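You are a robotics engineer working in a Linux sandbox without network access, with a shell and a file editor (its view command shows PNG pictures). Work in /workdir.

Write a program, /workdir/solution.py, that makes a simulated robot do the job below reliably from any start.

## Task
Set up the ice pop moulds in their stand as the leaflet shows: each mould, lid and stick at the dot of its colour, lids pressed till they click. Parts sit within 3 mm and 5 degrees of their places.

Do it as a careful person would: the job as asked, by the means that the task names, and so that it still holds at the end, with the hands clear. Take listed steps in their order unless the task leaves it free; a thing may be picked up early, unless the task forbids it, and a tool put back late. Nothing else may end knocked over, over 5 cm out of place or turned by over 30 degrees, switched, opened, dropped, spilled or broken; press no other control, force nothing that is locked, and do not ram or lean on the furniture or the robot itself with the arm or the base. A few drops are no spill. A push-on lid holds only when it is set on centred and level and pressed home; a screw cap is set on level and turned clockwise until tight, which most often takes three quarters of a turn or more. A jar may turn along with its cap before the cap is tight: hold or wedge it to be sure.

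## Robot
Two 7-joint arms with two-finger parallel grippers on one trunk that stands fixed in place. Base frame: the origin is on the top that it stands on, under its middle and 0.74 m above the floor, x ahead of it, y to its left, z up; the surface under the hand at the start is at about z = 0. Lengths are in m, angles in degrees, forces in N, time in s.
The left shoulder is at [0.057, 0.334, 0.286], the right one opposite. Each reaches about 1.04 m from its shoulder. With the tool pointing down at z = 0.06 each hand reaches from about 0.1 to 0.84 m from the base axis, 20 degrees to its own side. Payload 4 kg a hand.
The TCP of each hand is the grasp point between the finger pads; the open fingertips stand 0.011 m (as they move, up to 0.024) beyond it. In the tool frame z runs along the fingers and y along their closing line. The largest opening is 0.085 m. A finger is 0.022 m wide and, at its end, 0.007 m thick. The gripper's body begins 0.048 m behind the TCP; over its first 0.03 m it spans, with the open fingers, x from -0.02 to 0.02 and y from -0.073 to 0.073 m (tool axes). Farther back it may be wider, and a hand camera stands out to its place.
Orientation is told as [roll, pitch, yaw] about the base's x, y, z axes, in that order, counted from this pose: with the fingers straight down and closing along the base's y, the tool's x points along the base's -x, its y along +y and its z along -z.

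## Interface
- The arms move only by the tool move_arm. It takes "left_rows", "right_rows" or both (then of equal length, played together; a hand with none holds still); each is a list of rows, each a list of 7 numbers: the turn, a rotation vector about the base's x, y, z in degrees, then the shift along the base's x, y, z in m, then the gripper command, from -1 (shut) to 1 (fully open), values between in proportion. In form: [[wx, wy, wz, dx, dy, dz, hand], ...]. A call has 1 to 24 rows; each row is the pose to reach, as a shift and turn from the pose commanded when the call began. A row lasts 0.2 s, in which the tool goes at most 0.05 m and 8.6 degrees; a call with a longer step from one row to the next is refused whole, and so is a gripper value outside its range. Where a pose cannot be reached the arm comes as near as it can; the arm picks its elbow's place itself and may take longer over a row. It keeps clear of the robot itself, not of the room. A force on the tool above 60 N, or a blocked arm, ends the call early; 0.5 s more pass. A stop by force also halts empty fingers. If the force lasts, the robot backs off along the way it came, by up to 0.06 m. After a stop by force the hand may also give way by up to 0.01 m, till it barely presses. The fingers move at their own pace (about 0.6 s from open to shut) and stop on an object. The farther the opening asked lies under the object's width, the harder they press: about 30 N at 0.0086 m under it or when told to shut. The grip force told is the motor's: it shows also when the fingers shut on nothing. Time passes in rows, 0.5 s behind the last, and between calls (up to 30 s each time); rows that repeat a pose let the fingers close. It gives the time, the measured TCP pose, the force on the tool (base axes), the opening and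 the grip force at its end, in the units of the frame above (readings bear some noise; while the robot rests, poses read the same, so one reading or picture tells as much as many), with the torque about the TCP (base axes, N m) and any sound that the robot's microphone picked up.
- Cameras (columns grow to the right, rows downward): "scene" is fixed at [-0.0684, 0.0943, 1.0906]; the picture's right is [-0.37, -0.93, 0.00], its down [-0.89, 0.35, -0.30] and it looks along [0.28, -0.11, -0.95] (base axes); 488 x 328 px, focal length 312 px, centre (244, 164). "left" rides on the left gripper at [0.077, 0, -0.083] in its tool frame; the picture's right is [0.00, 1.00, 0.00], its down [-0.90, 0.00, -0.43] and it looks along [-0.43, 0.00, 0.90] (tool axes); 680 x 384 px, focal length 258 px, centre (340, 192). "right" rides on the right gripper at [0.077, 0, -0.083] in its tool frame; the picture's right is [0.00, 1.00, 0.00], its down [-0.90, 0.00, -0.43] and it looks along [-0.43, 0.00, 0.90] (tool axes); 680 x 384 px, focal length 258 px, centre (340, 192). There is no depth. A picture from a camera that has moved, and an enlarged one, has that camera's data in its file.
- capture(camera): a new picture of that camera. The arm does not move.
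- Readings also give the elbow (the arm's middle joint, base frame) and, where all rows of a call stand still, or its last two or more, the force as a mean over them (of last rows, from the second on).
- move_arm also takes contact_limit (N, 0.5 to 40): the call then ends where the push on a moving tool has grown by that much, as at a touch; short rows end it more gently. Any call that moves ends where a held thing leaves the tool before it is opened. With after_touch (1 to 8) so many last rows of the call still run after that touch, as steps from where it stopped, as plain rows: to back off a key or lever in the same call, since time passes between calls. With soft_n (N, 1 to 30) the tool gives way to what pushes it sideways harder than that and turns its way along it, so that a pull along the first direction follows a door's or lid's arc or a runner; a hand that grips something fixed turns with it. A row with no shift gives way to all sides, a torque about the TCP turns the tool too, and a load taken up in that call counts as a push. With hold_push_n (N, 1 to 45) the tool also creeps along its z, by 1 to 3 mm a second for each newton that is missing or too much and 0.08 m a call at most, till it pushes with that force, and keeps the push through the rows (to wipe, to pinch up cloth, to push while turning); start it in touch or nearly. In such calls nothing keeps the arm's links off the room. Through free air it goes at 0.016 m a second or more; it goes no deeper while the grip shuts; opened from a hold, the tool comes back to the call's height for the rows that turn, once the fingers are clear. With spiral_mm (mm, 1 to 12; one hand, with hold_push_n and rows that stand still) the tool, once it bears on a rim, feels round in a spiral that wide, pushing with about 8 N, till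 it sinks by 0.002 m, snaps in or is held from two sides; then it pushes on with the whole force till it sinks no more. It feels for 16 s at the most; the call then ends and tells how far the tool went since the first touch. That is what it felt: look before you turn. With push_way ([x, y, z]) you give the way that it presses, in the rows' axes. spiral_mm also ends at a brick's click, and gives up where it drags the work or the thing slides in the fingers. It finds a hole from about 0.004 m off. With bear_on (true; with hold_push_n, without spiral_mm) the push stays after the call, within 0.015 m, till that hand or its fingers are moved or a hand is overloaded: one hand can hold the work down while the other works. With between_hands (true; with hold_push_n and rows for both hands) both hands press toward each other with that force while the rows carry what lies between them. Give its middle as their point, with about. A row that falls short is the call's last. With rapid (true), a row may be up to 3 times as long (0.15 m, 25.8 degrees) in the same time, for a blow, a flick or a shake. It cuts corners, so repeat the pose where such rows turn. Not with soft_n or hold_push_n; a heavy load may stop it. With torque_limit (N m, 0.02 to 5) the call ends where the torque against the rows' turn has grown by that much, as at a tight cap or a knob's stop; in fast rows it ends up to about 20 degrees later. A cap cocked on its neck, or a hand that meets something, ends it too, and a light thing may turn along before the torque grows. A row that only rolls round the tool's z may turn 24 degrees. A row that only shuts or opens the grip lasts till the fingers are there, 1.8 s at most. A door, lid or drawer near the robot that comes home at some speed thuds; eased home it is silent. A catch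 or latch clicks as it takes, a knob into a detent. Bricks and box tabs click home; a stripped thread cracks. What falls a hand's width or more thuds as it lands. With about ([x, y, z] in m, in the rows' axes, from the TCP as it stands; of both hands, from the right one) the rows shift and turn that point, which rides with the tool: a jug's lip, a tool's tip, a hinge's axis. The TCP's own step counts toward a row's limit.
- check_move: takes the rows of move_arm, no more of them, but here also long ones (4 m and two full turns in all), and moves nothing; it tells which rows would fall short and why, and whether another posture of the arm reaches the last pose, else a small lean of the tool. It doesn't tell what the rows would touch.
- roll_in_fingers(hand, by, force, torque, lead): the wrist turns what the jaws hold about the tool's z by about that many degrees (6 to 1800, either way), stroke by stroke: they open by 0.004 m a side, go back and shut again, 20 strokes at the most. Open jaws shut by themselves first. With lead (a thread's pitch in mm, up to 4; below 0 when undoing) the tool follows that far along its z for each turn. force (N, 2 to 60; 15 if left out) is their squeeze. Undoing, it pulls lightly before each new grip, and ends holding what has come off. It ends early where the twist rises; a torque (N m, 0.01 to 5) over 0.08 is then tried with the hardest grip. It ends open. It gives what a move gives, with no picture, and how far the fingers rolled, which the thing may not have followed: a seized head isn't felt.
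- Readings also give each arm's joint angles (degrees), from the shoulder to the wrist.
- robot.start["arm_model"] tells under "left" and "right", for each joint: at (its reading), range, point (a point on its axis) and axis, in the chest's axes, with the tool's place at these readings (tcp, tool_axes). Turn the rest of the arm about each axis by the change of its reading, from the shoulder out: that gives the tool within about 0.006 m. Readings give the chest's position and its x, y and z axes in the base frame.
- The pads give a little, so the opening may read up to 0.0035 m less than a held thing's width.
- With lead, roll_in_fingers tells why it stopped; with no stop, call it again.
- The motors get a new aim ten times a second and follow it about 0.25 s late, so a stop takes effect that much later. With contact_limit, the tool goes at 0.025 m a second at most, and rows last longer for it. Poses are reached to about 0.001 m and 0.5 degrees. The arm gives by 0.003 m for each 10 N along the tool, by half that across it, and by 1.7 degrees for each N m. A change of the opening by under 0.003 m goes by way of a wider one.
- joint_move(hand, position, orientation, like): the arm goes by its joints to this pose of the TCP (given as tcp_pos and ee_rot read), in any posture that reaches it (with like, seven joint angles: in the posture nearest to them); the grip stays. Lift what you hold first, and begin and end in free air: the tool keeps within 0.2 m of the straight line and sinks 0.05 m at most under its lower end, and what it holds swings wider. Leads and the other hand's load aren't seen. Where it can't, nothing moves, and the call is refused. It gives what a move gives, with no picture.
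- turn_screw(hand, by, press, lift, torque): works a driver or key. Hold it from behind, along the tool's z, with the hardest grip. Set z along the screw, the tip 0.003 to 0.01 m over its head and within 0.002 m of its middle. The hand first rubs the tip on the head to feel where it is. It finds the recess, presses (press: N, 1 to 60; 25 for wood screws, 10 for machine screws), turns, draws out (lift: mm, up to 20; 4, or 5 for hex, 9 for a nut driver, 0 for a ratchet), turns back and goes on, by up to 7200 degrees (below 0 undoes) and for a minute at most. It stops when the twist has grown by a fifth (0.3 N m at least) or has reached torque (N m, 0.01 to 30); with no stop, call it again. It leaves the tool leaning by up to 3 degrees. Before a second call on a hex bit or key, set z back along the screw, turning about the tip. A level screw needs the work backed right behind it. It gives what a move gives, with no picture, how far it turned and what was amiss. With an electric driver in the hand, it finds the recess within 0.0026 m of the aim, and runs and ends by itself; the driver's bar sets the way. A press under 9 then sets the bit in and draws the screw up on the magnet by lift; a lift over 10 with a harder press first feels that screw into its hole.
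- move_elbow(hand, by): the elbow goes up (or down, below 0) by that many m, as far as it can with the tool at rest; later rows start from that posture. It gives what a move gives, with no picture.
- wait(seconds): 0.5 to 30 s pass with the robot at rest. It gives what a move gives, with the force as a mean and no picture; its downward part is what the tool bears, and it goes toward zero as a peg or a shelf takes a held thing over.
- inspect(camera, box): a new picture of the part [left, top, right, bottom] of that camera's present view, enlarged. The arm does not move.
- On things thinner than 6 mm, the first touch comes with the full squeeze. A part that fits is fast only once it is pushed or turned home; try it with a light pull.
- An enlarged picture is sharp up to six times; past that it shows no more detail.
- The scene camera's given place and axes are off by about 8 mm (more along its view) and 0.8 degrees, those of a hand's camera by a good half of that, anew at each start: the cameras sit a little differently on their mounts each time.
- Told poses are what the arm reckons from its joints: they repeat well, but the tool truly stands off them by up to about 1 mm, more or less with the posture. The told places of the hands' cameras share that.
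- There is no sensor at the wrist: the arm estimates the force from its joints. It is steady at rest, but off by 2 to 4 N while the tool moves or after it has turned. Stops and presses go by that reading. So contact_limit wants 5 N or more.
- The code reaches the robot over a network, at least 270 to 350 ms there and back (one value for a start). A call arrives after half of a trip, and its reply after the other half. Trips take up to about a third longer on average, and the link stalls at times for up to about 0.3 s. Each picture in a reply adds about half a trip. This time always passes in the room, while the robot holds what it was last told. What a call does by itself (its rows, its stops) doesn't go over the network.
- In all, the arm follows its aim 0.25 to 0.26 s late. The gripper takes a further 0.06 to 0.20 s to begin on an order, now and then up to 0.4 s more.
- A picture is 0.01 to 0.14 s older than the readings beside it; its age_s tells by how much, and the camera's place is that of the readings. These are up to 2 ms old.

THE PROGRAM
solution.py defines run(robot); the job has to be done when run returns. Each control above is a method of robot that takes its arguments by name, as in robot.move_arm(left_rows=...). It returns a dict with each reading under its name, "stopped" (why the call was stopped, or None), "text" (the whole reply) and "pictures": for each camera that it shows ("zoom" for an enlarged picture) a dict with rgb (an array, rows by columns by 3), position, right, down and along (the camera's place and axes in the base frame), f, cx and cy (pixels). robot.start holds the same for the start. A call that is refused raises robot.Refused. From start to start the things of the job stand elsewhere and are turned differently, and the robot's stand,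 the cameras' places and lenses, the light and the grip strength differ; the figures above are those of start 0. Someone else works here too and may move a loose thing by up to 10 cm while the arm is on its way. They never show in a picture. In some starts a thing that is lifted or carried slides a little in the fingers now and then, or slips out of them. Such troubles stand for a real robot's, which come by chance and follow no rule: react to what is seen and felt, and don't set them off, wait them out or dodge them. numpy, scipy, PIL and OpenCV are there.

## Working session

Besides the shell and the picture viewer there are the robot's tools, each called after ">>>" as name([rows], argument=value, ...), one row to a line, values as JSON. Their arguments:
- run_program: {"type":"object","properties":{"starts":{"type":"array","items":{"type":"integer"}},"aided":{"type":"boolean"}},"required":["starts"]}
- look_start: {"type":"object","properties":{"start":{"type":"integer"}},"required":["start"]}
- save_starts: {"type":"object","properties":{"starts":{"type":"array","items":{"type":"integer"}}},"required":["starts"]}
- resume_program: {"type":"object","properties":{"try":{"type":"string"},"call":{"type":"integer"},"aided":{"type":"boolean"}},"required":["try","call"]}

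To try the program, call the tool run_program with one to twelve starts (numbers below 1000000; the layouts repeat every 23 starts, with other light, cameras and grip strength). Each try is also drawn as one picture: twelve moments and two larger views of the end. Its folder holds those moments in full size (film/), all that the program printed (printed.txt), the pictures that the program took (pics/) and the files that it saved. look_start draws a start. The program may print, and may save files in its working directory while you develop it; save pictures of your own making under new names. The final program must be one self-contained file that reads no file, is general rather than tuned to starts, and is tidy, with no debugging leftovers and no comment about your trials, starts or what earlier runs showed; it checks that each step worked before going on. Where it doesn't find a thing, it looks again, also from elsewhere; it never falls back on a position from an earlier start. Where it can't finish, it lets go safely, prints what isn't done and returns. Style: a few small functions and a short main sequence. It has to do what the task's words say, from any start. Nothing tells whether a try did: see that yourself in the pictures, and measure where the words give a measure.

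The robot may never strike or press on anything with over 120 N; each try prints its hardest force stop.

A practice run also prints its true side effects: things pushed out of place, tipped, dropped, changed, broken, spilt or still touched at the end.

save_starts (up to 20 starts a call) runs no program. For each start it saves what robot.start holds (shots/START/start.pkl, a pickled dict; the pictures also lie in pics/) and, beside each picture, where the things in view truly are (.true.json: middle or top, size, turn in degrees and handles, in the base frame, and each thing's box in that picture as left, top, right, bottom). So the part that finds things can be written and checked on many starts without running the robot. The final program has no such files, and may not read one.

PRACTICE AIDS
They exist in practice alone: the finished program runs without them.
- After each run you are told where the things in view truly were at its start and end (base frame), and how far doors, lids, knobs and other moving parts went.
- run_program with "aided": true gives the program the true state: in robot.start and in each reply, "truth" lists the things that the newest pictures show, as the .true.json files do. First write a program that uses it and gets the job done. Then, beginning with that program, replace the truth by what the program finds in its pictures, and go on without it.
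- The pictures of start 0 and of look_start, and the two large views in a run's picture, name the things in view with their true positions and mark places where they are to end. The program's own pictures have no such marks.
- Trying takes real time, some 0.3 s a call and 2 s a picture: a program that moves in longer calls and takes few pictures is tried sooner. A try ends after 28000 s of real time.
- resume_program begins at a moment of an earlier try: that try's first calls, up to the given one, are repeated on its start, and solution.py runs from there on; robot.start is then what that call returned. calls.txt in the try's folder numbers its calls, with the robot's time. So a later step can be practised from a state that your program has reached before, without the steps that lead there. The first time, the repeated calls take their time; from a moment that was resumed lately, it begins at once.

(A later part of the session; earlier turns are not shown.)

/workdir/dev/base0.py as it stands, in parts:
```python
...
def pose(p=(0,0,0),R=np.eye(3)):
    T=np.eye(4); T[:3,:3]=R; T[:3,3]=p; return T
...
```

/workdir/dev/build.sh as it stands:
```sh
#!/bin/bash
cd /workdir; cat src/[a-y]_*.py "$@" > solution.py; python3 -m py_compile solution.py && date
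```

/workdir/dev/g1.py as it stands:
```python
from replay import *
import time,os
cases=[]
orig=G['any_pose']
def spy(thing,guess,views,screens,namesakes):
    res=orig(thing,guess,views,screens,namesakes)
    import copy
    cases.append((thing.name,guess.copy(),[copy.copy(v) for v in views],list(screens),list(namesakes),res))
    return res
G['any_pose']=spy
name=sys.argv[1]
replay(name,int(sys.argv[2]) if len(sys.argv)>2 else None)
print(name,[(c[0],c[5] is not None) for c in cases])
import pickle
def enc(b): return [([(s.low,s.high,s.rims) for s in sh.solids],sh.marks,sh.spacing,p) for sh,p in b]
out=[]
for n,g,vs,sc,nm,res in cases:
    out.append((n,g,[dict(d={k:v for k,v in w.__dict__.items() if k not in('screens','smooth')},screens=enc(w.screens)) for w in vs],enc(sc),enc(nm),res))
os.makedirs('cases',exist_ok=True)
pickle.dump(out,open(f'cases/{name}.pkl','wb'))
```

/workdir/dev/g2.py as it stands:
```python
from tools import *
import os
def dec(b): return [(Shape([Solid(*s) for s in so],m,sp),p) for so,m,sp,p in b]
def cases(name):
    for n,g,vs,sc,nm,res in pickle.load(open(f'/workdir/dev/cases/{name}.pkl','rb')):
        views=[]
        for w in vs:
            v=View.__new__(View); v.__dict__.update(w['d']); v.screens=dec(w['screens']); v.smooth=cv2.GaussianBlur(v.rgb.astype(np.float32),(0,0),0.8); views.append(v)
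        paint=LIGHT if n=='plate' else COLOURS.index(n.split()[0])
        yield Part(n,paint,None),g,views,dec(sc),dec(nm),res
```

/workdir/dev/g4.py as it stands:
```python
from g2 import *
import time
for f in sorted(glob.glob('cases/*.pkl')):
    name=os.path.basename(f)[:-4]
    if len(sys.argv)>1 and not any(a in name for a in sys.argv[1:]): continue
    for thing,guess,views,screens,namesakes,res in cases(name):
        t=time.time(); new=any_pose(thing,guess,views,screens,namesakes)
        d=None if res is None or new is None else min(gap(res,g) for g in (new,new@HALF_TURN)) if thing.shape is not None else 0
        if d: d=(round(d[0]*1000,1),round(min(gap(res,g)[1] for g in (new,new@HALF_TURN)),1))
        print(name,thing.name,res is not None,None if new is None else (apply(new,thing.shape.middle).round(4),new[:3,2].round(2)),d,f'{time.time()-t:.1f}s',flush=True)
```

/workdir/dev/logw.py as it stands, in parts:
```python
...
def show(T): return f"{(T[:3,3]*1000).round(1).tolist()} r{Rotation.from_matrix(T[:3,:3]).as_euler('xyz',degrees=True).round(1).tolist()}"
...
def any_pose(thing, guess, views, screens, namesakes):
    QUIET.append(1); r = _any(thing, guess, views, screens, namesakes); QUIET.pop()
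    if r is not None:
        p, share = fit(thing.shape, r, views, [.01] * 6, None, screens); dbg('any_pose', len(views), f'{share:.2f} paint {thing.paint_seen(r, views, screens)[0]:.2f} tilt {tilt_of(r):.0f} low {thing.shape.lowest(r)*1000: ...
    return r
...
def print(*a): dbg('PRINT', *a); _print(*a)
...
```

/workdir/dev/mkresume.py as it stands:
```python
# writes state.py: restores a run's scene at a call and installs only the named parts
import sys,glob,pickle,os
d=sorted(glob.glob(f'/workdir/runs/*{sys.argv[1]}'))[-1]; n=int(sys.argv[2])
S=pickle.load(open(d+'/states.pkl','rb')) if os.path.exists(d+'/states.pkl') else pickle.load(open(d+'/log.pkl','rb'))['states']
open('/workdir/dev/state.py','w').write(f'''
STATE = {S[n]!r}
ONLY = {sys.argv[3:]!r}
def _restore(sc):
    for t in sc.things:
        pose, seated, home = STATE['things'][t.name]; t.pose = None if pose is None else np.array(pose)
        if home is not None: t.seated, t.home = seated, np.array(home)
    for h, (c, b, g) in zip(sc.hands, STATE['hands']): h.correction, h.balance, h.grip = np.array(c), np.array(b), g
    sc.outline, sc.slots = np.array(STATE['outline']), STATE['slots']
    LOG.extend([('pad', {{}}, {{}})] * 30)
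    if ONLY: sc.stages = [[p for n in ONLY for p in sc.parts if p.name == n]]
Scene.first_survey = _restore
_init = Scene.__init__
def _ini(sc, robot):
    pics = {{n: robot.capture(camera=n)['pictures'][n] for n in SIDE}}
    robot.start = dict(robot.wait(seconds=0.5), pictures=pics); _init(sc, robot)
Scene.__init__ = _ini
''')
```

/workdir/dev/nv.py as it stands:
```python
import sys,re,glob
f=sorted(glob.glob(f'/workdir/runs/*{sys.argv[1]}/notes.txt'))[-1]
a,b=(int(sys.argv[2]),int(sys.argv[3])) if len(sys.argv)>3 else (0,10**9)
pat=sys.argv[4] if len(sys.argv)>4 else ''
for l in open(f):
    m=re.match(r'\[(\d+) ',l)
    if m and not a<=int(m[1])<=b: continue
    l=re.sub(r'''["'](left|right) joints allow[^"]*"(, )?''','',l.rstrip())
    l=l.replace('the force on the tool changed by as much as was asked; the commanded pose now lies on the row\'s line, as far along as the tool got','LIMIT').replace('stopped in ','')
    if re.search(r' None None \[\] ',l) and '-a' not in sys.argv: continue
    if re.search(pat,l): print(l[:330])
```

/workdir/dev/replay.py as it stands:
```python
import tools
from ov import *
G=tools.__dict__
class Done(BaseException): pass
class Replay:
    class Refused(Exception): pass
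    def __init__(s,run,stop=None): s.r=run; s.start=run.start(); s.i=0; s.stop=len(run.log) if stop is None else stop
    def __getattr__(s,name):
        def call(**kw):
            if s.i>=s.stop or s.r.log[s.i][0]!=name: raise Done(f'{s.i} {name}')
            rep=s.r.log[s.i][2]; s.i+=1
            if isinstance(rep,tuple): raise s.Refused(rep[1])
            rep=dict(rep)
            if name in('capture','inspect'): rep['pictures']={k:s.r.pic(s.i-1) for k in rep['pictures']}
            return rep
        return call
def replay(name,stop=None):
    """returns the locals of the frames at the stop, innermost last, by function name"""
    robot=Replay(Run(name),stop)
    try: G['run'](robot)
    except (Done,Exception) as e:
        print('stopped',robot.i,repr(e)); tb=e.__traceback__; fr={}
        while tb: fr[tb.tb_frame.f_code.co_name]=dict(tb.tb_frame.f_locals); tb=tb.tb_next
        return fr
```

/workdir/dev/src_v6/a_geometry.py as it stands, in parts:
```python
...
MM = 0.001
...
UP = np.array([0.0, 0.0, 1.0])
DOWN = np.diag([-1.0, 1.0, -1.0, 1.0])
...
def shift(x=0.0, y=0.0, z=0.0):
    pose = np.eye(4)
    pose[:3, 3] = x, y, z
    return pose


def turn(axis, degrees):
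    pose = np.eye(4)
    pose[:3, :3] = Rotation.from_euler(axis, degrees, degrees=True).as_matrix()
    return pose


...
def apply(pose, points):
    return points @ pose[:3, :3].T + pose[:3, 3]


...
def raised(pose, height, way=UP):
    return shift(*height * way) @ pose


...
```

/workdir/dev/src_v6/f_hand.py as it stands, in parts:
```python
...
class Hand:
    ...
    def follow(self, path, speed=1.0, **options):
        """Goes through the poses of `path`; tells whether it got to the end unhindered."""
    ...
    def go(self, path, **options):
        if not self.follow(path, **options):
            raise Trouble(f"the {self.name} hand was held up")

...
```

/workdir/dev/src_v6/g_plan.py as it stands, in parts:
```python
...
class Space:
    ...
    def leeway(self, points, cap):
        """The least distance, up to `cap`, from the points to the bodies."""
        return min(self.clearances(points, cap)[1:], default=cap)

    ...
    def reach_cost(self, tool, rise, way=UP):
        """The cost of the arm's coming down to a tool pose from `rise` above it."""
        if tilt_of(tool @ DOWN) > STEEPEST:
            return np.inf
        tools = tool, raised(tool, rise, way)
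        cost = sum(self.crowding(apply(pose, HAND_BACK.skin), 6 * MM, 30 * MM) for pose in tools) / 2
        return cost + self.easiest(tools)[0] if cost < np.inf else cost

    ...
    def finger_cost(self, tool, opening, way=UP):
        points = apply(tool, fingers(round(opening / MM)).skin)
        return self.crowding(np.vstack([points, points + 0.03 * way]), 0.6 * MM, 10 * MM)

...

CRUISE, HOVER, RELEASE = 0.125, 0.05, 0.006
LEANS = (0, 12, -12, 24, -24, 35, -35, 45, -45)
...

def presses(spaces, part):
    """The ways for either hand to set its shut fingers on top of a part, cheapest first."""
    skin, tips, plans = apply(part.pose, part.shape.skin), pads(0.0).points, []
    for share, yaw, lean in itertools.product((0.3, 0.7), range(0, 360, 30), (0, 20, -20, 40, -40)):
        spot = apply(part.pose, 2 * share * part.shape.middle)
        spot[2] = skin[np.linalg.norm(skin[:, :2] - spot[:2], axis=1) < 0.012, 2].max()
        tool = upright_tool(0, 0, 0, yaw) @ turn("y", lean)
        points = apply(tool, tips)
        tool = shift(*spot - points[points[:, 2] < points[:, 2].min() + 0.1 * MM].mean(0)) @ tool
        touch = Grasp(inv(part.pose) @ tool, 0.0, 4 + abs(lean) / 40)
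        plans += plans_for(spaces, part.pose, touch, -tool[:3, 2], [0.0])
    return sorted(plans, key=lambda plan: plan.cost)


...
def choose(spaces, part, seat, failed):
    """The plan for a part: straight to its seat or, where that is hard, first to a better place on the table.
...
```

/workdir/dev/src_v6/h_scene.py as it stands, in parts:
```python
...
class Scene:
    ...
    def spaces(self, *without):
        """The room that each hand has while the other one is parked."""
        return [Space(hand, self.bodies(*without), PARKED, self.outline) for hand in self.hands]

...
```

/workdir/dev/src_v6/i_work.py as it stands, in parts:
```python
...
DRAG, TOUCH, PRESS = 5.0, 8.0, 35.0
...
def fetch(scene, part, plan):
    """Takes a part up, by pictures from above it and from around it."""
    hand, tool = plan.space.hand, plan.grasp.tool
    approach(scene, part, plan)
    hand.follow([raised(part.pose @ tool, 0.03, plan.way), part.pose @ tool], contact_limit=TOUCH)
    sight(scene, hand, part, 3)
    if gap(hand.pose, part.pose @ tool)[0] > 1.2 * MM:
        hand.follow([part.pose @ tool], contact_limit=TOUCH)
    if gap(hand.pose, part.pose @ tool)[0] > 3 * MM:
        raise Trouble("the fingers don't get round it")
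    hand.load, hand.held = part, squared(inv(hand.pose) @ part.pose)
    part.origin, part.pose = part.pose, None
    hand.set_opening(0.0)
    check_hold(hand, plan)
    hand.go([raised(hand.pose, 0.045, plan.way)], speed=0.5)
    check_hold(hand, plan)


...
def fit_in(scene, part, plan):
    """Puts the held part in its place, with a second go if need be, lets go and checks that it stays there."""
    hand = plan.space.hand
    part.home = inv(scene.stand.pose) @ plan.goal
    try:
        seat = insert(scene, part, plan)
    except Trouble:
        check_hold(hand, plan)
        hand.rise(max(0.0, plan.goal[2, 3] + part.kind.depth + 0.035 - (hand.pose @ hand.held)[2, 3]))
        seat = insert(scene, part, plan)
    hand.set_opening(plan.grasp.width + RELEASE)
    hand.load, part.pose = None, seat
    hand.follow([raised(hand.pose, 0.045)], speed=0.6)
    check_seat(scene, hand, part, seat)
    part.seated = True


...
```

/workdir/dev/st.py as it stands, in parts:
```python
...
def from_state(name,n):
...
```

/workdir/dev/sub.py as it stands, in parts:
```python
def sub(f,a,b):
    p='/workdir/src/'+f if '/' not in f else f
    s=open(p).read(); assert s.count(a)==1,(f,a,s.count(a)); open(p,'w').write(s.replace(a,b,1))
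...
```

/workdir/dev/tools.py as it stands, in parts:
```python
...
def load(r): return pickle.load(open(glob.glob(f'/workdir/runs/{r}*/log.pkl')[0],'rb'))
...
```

```bash
cd /workdir/dev; python3 - <<'E'
from sub import *
sub('g_plan.py','CRUISE, HOVER, RELEASE = 0.125, 0.05, 0.006','CRUISE, HOVER, LIFT, RELEASE = 0.125, 0.05, 0.045, 0.006')
sub('g_plan.py','def presses(spaces, part):','''def way_out(plan, pose, skin):
    """The level step that draws a gripped part from under what overhangs it; no step if none is needed or free."""
    space, tool, skin = plan.space, pose @ plan.grasp.tool, apply(pose, skin)
    lift = np.vstack([skin + min(h, LIFT) * plan.way + max(h - LIFT, 0) * UP for h in np.arange(0.015, 0.15, 0.007)])
    best, most = np.zeros(3), -MM
    for length, heading in itertools.product((0.03, 0.06, 0.09) * int(space.leeway(lift, MM) < 0), range(0, 360, 10)):
        step = length * turn("z", heading)[:3, 0]
        path = np.vstack([skin + 2 * MM * UP + share * step for share in np.linspace(0.1, 1, 10)])
        room = min(space.leeway(path, 5 * MM), space.leeway(lift + step, 8 * MM) - 3 * MM) - length / 100
        moved = shift(*step) @ tool
        if room > most and space.finger_cost(moved, plan.grasp.width) + space.reach_cost(moved, HOVER) < np.inf:
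            best, most = step, room
    return best


def presses(spaces, part):''')
sub('i_work.py','''    hand.go([raised(hand.pose, 0.045, plan.way)], speed=0.5)
''','''    step = way_out(plan, part.origin, part.shape.skin)
    if step.any():
        hand.go([raised(hand.pose, 2 * MM), raised(shift(*step) @ hand.pose, 2 * MM)], contact_limit=TOUCH)
        part.origin = shift(*step) @ part.origin
    hand.go([raised(hand.pose, LIFT, plan.way)], speed=0.5)
''')
sub('i_work.py','hand.follow([raised(hand.pose, 0.045)], speed=0.6)','hand.follow([raised(hand.pose, LIFT)], speed=0.6)')
E
cat > g5.py <<'E'
from st import *
from g2 import cases
import time
sc=from_state('025_start106',462)
c=[c for c in cases('025_start106') if c[0].name=='red stick'][0]
part=sc.by['red stick']; part.pose=any_pose(part,*c[1:5])
t=time.time()
plan,direct=choose(sc.spaces(part),part,sc.stand.pose@part.home,[])
print(plan.space.hand.name,plan.grasp.width,plan.cost,direct,plan.way,time.time()-t,show(part.pose@plan.grasp.tool@DOWN))
t=time.time(); print(way_out(plan,part.pose,part.shape.skin),time.time()-t)
for p in sc.parts:
    if not p.seated and p is not part:
        plan,direct=choose(sc.spaces(p),p,sc.stand.pose@p.home,[])
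        t=time.time(); print(p.name,way_out(plan,p.pose,p.shape.skin),time.time()-t)
E
python3 g5.py; cat logw.py
```

```text
# ==== development logging
import pickle, time, traceback
LOG = []; NOTES = []; CLOCK = [0.0]
def show(T): return f"{(T[:3,3]*1000).round(1).tolist()} r{Rotation.from_matrix(T[:3,:3]).as_euler('xyz',degrees=True).round(1).tolist()}"
def dbg(*a): NOTES.append(f"[{len(LOG)} t{CLOCK[0]:.0f}] " + ' '.join(str(x) for x in a))
def strip(r):
    if not isinstance(r, dict): return r
    r = dict(r)
    if r.get('pictures'): r['pictures'] = {k: {**p, 'rgb': int(np.asarray(p['rgb']).sum())} for k, p in r['pictures'].items()}
    return r
class Spy:
    def __init__(s, robot): s.robot = robot; s.start = robot.start; s.Refused = robot.Refused
    def __getattr__(s, name):
        def call(**kw):
            try: r = getattr(s.robot, name)(**kw)
            except s.Refused as e:
                LOG.append((name, kw, ('refused', str(e)))); dbg('REFUSED', name, e); raise
            LOG.append((name, kw, strip(r))); CLOCK[0] = r.get('t', CLOCK[0])
            if name in ('move_arm', 'joint_move', 'wait'):
                odd = [l for l in r['text'].split('\n') if not l.startswith(('t:', 'left_', 'right_', 'chest', 'left joints allow', 'right joints allow', 'stops so far', 'hardest press')) and l.strip() and l != r['stopped']]
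                h = kw.get('hand') or ('left' if 'left_rows' in kw else 'right')
                if r['stopped'] or odd or 'contact_limit' in kw: dbg('   ', h, kw.get('contact_limit'), r['stopped'], odd, r[h + '_tcp_pos'], 'F', r[h + '_force'], 'w', r[h + '_opening'])
            return r
        return call
def trace(name, fmt, owner=None):
    f = getattr(owner, name) if owner else globals()[name]
    def g(*a, **k):
        r = f(*a, **k)
        try:
            m = fmt(r, *a, **k)
            if m: dbg(name, m)
        except Exception as e: dbg(name, 'fmt', repr(e))
        return r
    setattr(owner, name, g) if owner else globals().__setitem__(name, g)
NAMES = {id(v): k for k, v in list(globals().items()) if isinstance(v, Shape)}
FITS = []; QUIET = []
def _fit(r, shape, pose, views, spread, search=None, screens=(), frame=None):
    if len(views) < 4 and len(LOG) > 25 and not QUIET:
        FITS.append((len(LOG), NAMES[id(shape)], r[0], r[1], views[-1].camera))
        return f"{NAMES[id(shape)]} v{len(views)} {r[1]:.2f} d{show(inv(pose) @ r[0])}"
class _N(dict):
    def __contains__(s, k): return True
    def __missing__(s, k): return 'other'
NAMES = _N(NAMES)
trace('fit', _fit)
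trace('fit_pads', lambda r, *a: f"{show(r[0])} {r[1]:.2f}")
trace('calibrate', lambda r, *a: show(r))
trace('locate', lambda r, s, t, *a, **k: f"{t.name} {None if r is None else show(r)}", Scene)
trace('examine', lambda r, s, t, g: f"{t.name} guess {show(g)} -> {None if r is None else show(r)}", Scene)
trace('review', lambda r, s, v: f"v{len(v)} missing {[t.name for t in s.missing()]}", Scene)
trace('stray_paint', lambda r, t, *a: f"{t.name} {np.round(r,3).tolist()}")
trace('choose', lambda r, s, p, *a: f"==== {p.name} {r[0].space.hand.name} w{r[0].grasp.width*1000:.0f} o{r[0].opening*1000:.0f} lean{tilt_of(r[0].grasp.tool@DOWN):.0f} cost{r[0].cost:.1f} at {show(p.pose)} {'' if r[1] else 'RELAY '+show(r[0].goal)}")
trace('measure_load', lambda r, h, *a: f"{show(h.held)} q{h.joints.round().tolist()}")
_any = any_pose
def any_pose(thing, guess, views, screens, namesakes):
    QUIET.append(1); r = _any(thing, guess, views, screens, namesakes); QUIET.pop()
    if r is not None:
        p, share = fit(thing.shape, r, views, [.01] * 6, None, screens); dbg('any_pose', len(views), f'{share:.2f} paint {thing.paint_seen(r, views, screens)[0]:.2f} tilt {tilt_of(r):.0f} low {thing.shape.lowest(r)*1000:.1f}')
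    return r
_print = print
def print(*a): dbg('PRINT', *a); _print(*a)
_run = run
def run(robot):
    t0 = time.time(); c0 = time.process_time()
    try: _run(Spy(robot))
    except Exception: dbg(traceback.format_exc()); _print(traceback.format_exc()[-600:])
    finally:
        if 'REPLAY' not in globals():
            pickle.dump(dict(start=strip(robot.start), log=LOG, fits=FITS, states=STATES), open('log.pkl', 'wb')); open('notes.txt', 'w').write('\n'.join(NOTES) + '\n')
        _print(f"t {CLOCK[0]:.0f} real {time.time()-t0:.0f} cpu {time.process_time()-c0:.0f} calls {len(LOG)}")
TRUTH = {}
_call = Spy.__getattr__
def _getattr(s, name):
    call = _call(s, name)
    def c(**kw):
        r = call(**kw)
        if name in ('capture', 'inspect'):
            for t in r.get('truth') or []: TRUTH[t['name']] = t
        LOG[-1][2].pop('truth', None)
        return r
    return c
Spy.__getattr__ = _getattr
def _tr(name):
    t = TRUTH.get({'plate': 'slotted plate'}.get(name, name))
    return None if t is None else f"{(np.array(t['centre'])*1000).round().tolist()} tilt {t.get('tilt')} yaw {t.get('yaw')}"
trace('examine', lambda r, s, t, g: f"   TRUE {_tr(t.name)} got {None if r is None else (apply(r, t.shape.middle)*1000).round().tolist()}", Scene)
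STATES = {}
def snapshot(sc):
    return dict(things={t.name: (None if t.pose is None else t.pose.tolist(), getattr(t, 'seated', None), t.home.tolist() if hasattr(t, 'home') else None) for t in sc.things},
                hands=[(h.correction.tolist(), np.array(h.balance, float).tolist(), h.grip) for h in sc.hands], outline=sc.outline.tolist(), slots=[int(s) for s in sc.slots])
_spaces = Scene.spaces
def _sp(self, *w):
    if self.slots is not None and not any(h.load for h in self.hands): STATES[len(LOG)] = snapshot(self)
    return _spaces(self, *w)
Scene.spaces = _spTraceback (most recent call last):
  File "/workdir/dev/g5.py", line 4, in <module>
    sc=from_state('025_start106',462)
  File "/workdir/dev/st.py", line 5, in from_state
    S=(pickle.load(open(d+'/states.pkl','rb')) if os.path.exists(d+'/states.pkl') else pickle.load(open(d+'/log.pkl','rb'))['states'])[n]
      ~~~~~~~~~~~~~~~~~~~~~~~~~~~~~~~~~~~~~~~~~~~~~~~~~~~~~~~~~~~~~~~~~~~~~~~~~~~~~~~~~~~~~~~~~~~~~~~~~~~~~~~~~~~~~~~~~~~~~~~~~~~~~~~~^^^
KeyError: 462
```

```bash
cd /workdir/dev; python3 -c "
import pickle; S=pickle.load(open('../runs/025_start106/log.pkl','rb'))['states']; print([k for k in S if 440<k<600])"; sed -i 's/,462)/,474)/' g5.py; python3 g5.py
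```

```text
[449, 474, 501, 528, 555, 568, 591]
left 0.014 25.509071853287907 False [ 0.1588 -0.0474  0.9862] 6.649322271347046 [353.57  83.51  27.  ] rot [  -3.77   -8.77 -173.23]
[0.06 0.   0.  ] 1.1454617977142334
orange stick [0. 0. 0.] 0.42004990577697754
yellow stick [0. 0. 0.] 0.2673215866088867
green stick [0. 0. 0.] 0.378781795501709
blue stick [0. 0. 0.] 0.40550827980041504
purple stick [0. 0. 0.] 0.42966246604919434
```

```bash
cd /workdir/dev; python3 mkresume.py 025_start106 474 "red stick"; cd ..; dev/build.sh dev/logw.py dev/state.py; cat dev/g1.out
```

```text
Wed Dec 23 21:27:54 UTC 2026
All parts are in place.
025_start239 [('blue mould', True), ('blue mould', True), ('blue mould', True), ('green lid', True)]
All parts are in place.
025_start241 [('red lid', True), ('red stick', True)]
```

>>> resume_program(try="025_start106", call=474)

```text
start 106: the program ran to its end; ended at 1198 s after 135 calls; force stops 0; side effects: none; picture: runs/026_start106/film.png
truly, at the start (base frame, m): mould stand middle [0.284, -0.02, 0.043], turned -86.0 degrees; slotted plate middle [0.404, -0.046, 0.005], turned -89.0 degrees; red mould middle [0.373, 0.195, 0.042], turned -80.0 degrees; red stick middle [0.436, -0.424, 0.06], turned -98.0 degrees; orange mould middle [0.112, 0.126, 0.042], turned 116.0 degrees; orange stick middle [0.446, -0.35, 0.06], turned -98.0 degrees; yellow mould middle [0.348, 0.36, 0.042], turned -63.0 degrees; yellow stick middle [0.431, -0.458, 0.06], turned -98.0 degrees; green mould middle [0.231, 0.214, 0.042], turned -22.0 degrees; green stick middle [0.456, -0.277, 0.06], turned -98.0 degrees; blue mould middle [0.292, 0.274, 0.042], turned 166.0 degrees; blue stick middle [0.441, -0.387, 0.06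], turned -98.0 degrees; purple mould middle [0.14, 0.268, 0.042], turned -172.0 degrees; purple stick middle [0.451, -0.314, 0.06], turned -98.0 degrees; red lid middle [0.16, -0.212, 0.011], turned 166.0 degrees; orange lid middle [0.186, -0.448, 0.011], turned 147.0 degrees
truly, at the end (base frame, m): mould stand middle [0.284, -0.02, 0.043], turned -87.0 degrees; slotted plate middle [0.288, -0.019, 0.079], turned -87.0 degrees; red mould middle [0.282, 0.096, 0.053], turned -87.0 degrees; red stick middle [0.282, 0.096, 0.092], turned -88.0 degrees; orange mould middle [0.284, 0.049, 0.053], turned 93.0 degrees; orange stick middle [0.446, -0.35, 0.06], turned -98.0 degrees; yellow mould middle [0.287, 0.003, 0.053], turned -87.0 degrees; yellow stick middle [0.431, -0.458, 0.06], turned -98.0 degrees; green mould middle [0.289, -0.043, 0.053], turned -87.0 degrees; green stick middle [0.456, -0.277, 0.06], turned -98.0 degrees; blue mould middle [0.292, -0.088, 0.053], turned 93.0 degrees; blue stick middle [0.441, -0.387, 0.06], turned -98.0 degrees; purple mould middle [0.294, -0.134, 0.053], turned -86.0 degrees; purple stick middle [0.451, -0.314, 0.06], turned -98.0 degrees; red lid middle [0.282, 0.096, 0.1], turned 93.0 degrees; orange lid middle [0.284, 0.049, 0.1], turned 93.0 degrees
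red stick: it slipped out of the fingers
Not in place: orange stick, yellow stick, green stick, blue stick, purple stick
t 1198 real 425 cpu 37 calls 165
```

```bash
cd /workdir/dev; python3 nv.py 026_start106 0 200 "choose|PRINT|examine |right|left" | cut -c1-230 | head -50
```

```text
[60 t978] examine red stick guess [340.0, 80.0, -44.0] r[0.0, 0.0, 0.0] -> [258.1, 73.8, 19.9] r[-161.3, -80.0, -12.2]
[60 t978] examine    TRUE None got [312.0, 80.0, 11.0]
[60 t978] choose ==== red stick left w14 o28 lean90 cost24.9 at [258.1, 73.8, 19.9] r[-161.3, -80.0, -12.2] RELAY [343.7, 389.4, 21.8] r[-161.3, -80.0, 3.3]
[66 t997]     left 8.0 None [] [0.354, 0.0841, 0.0273] F [0.2, -0.5, 0.8] w 0.0276
[69 t1003]     left 8.0 None [] [0.4139, 0.0833, 0.0293] F [0.1, 1.1, -0.9] w 0.0152
[76 t1015]     left 8.0 None [] [0.4351, 0.4259, 0.0263] F [-0.1, 0.6, -1.2] w 0.0152
[92 t1037] examine red stick guess [343.7, 389.4, 21.8] r[-161.3, -80.0, 3.3] -> [342.6, 388.6, 0.8] r[54.3, -84.5, 148.1]
[92 t1037] examine    TRUE None got [393.0, 410.0, 4.0]
[92 t1037] choose ==== red stick left w14 o28 lean90 cost9.4 at [342.6, 388.6, 0.8] r[54.3, -84.5, 148.1] RELAY [432.4, 378.9, 2.5] r[54.3, -84.5, 33.1]
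[98 t1055]     left 8.0 None [] [0.4286, 0.4271, 0.027] F [0.0, 1.8, 2.0] w 0.0284
[100 t1057]     left 8.0 None [] [0.4298, 0.4257, 0.0281] F [0.4, 0.7, -0.6] w 0.0284
[108 t1073]     left 8.0 row 3 (left hand): the held thing left the tool; the commanded pose is now the measured one [] [0.4296, 0.286, 0.0278] F [-2.3, 0.5, -1.4] w 0.0
[108 t1073] PRINT red stick: it slipped out of the fingers
[136 t1134] examine red stick guess [450.0, 300.0, -30.0] r[0.0, 0.0, 0.0] -> [453.1, 377.4, 1.0] r[41.6, 85.7, -45.7]
[136 t1134] examine    TRUE None got [456.0, 323.0, 4.0]
[136 t1134] choose ==== red stick right w14 o28 lean40 cost6.1 at [453.1, 377.4, 1.0] r[41.6, 85.7, -45.7]
[145 t1157]     right 8.0 None [] [0.4572, 0.2711, 0.0285] F [1.9, -1.0, -1.0] w 0.028
[156 t1181]     right 8.0 None [] [0.2829, 0.072, 0.2208] F [-0.5, 2.5, 2.3] w 0.0144
[158 t1183]     right 8.0 None [] [0.2821, 0.0738, 0.2212] F [-0.3, 0.0, -1.6] w 0.0144
[160 t1188]     right 8.0 row 4 (right hand): LIMIT [] [0.2838, 0.0738, 0.1422] F [1.4, -1.4, 3.1] w 0.0144
[165 t1198] PRINT Not in place: orange stick, yellow stick, green stick, blue stick, purple stick
```

View /workdir/runs/026_start106/film.png

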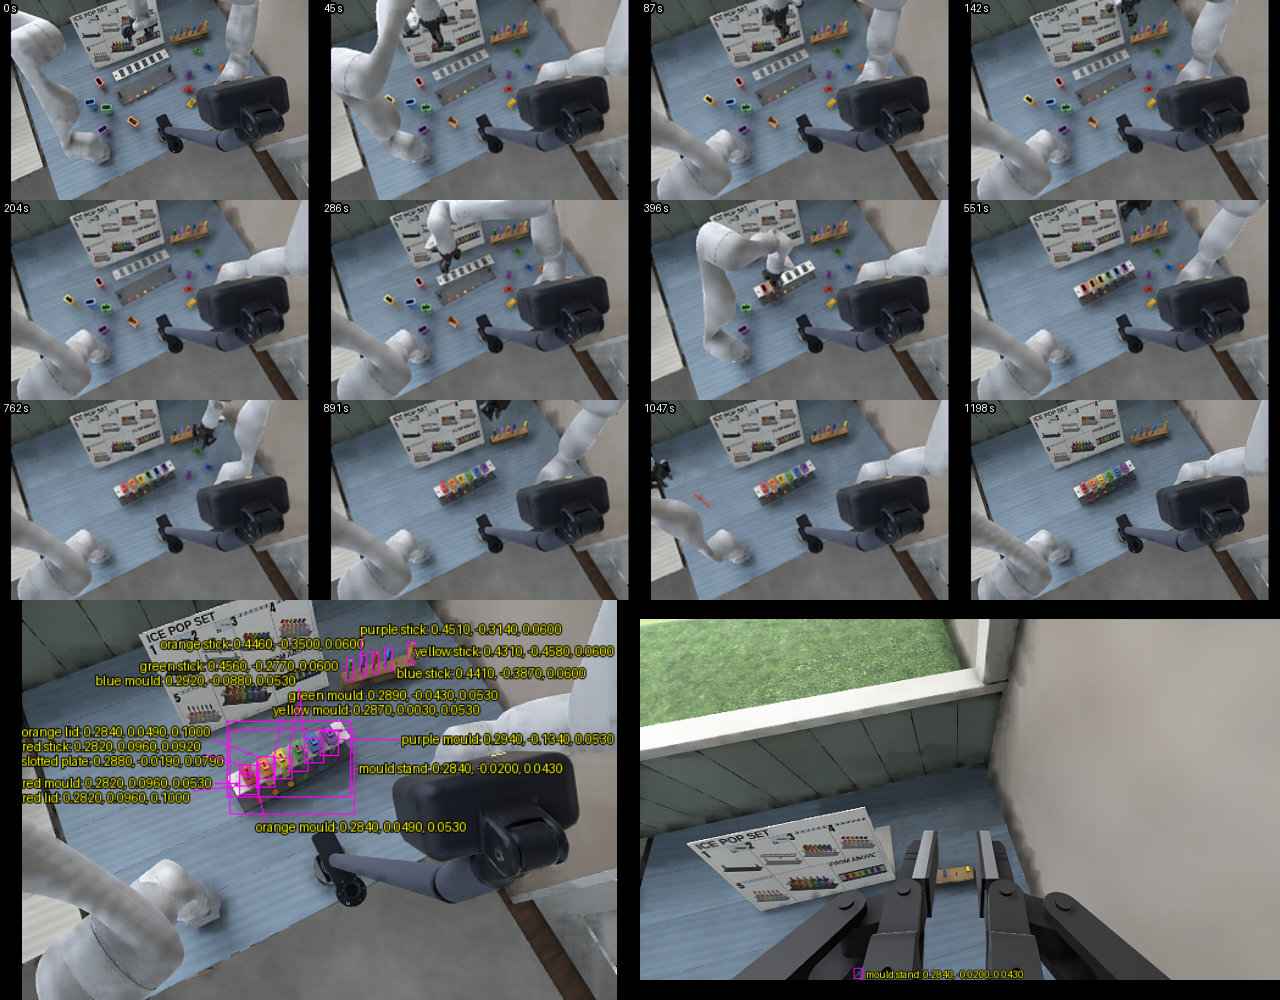

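```bash
cd /workdir/dev; sleep 420; cat g1.out | grep start; pgrep -f g1.py
```

```text
025_start239 [('blue mould', True), ('blue mould', True), ('blue mould', True), ('green lid', True)]
025_start241 [('red lid', True), ('red stick', True)]
025_start244 [('plate', True), ('yellow lid', True)]
022_start200 []
022_start201 []
022_start203 []
022_start204 []
022_start205 []
022_start208 []
022_start209 [('plate', True), ('plate', True)]
022_start211 [('plate', True), ('plate', True), ('plate', True)]
023_start213 [('red lid', True)]
023_start216 []
023_start218 []
023_start219 []
023_start220 []
024_start227 []
024_start234 []
```

```bash
cd /workdir/dev; python3 g4.py 022 023 025_start2 | sed 's/np.float64//g; s/array//g'; cd ..; awk 'length>120' src/*.py | head; dev/build.sh dev/logw.py
```

```text
022_start209 plate True (([ 0.1857, -0.0433,  0.0034]), ([ 0., -0.,  1.])) ((0.0), (0.0)) 2.7s
022_start209 plate True (([ 0.145 , -0.0425,  0.0046]), ([-0., -0.,  1.])) ((0.0), (0.0)) 1.9s
022_start211 plate True (([ 0.3091, -0.0698,  0.0034]), ([ 0.01, -0.  ,  1.  ])) ((0.0), (0.0)) 2.4s
022_start211 plate True (([ 0.3022, -0.0698,  0.0039]), ([ 0., -0.,  1.])) ((0.0), (0.0)) 2.0s
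022_start211 plate True (([ 0.3365, -0.0867,  0.0034]), ([-0., -0.,  1.])) ((0.0), (0.0)) 2.3s
023_start213 red lid True (([ 0.1619, -0.3236,  0.0112]), ([0., 0., 1.])) ((0.0), (0.0)) 2.1s
025_start226 yellow mould True (([0.3013, 0.2212, 0.0419]), ([-0., -0.,  1.])) ((0.0), (0.0)) 2.7s
025_start238 yellow lid True (([ 0.386 , -0.1954,  0.0114]), ([0.01, 0.  , 1.  ])) ((0.0), (0.0)) 3.0s
025_start238 green lid True (([ 0.3001, -0.4654,  0.0116]), ([ 0., -0.,  1.])) ((0.0), (0.0)) 3.0s
025_start239 blue mould True (([0.3889, 0.103 , 0.0128]), ([0.99, 0.13, 0.06])) ((0.0), (0.0)) 2.5s
025_start239 blue mould True (([0.5516, 0.2147, 0.0421]), ([0., 0., 1.])) ((0.0), (0.0)) 2.5s
025_start239 blue mould True (([0.462 , 0.0154, 0.0421]), ([ 0., -0.,  1.])) ((0.0), (0.0)) 2.3s
025_start239 green lid True (([ 0.377 , -0.4179,  0.0115]), ([-0.,  0.,  1.])) ((0.0), (0.0)) 2.7s
025_start241 red lid True (([ 0.1499, -0.4795,  0.0092]), ([-0., -0.,  1.])) ((0.0), (0.0)) 2.0s
025_start241 red stick True (([ 0.4156, -0.0471,  0.0037]), ([-0.12,  0.99,  0.05])) ((0.0), (0.0)) 2.6s
025_start244 plate True (([ 0.4047, -0.0461,  0.0036]), ([-0., -0.,  1.])) ((0.0), (0.0)) 2.2s
025_start244 yellow lid True (([ 0.0092, -0.205 ,  0.0107]), ([ 0.01, -0.  ,  1.  ])) ((0.0), (0.0)) 1.4s
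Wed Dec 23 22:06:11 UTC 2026
```

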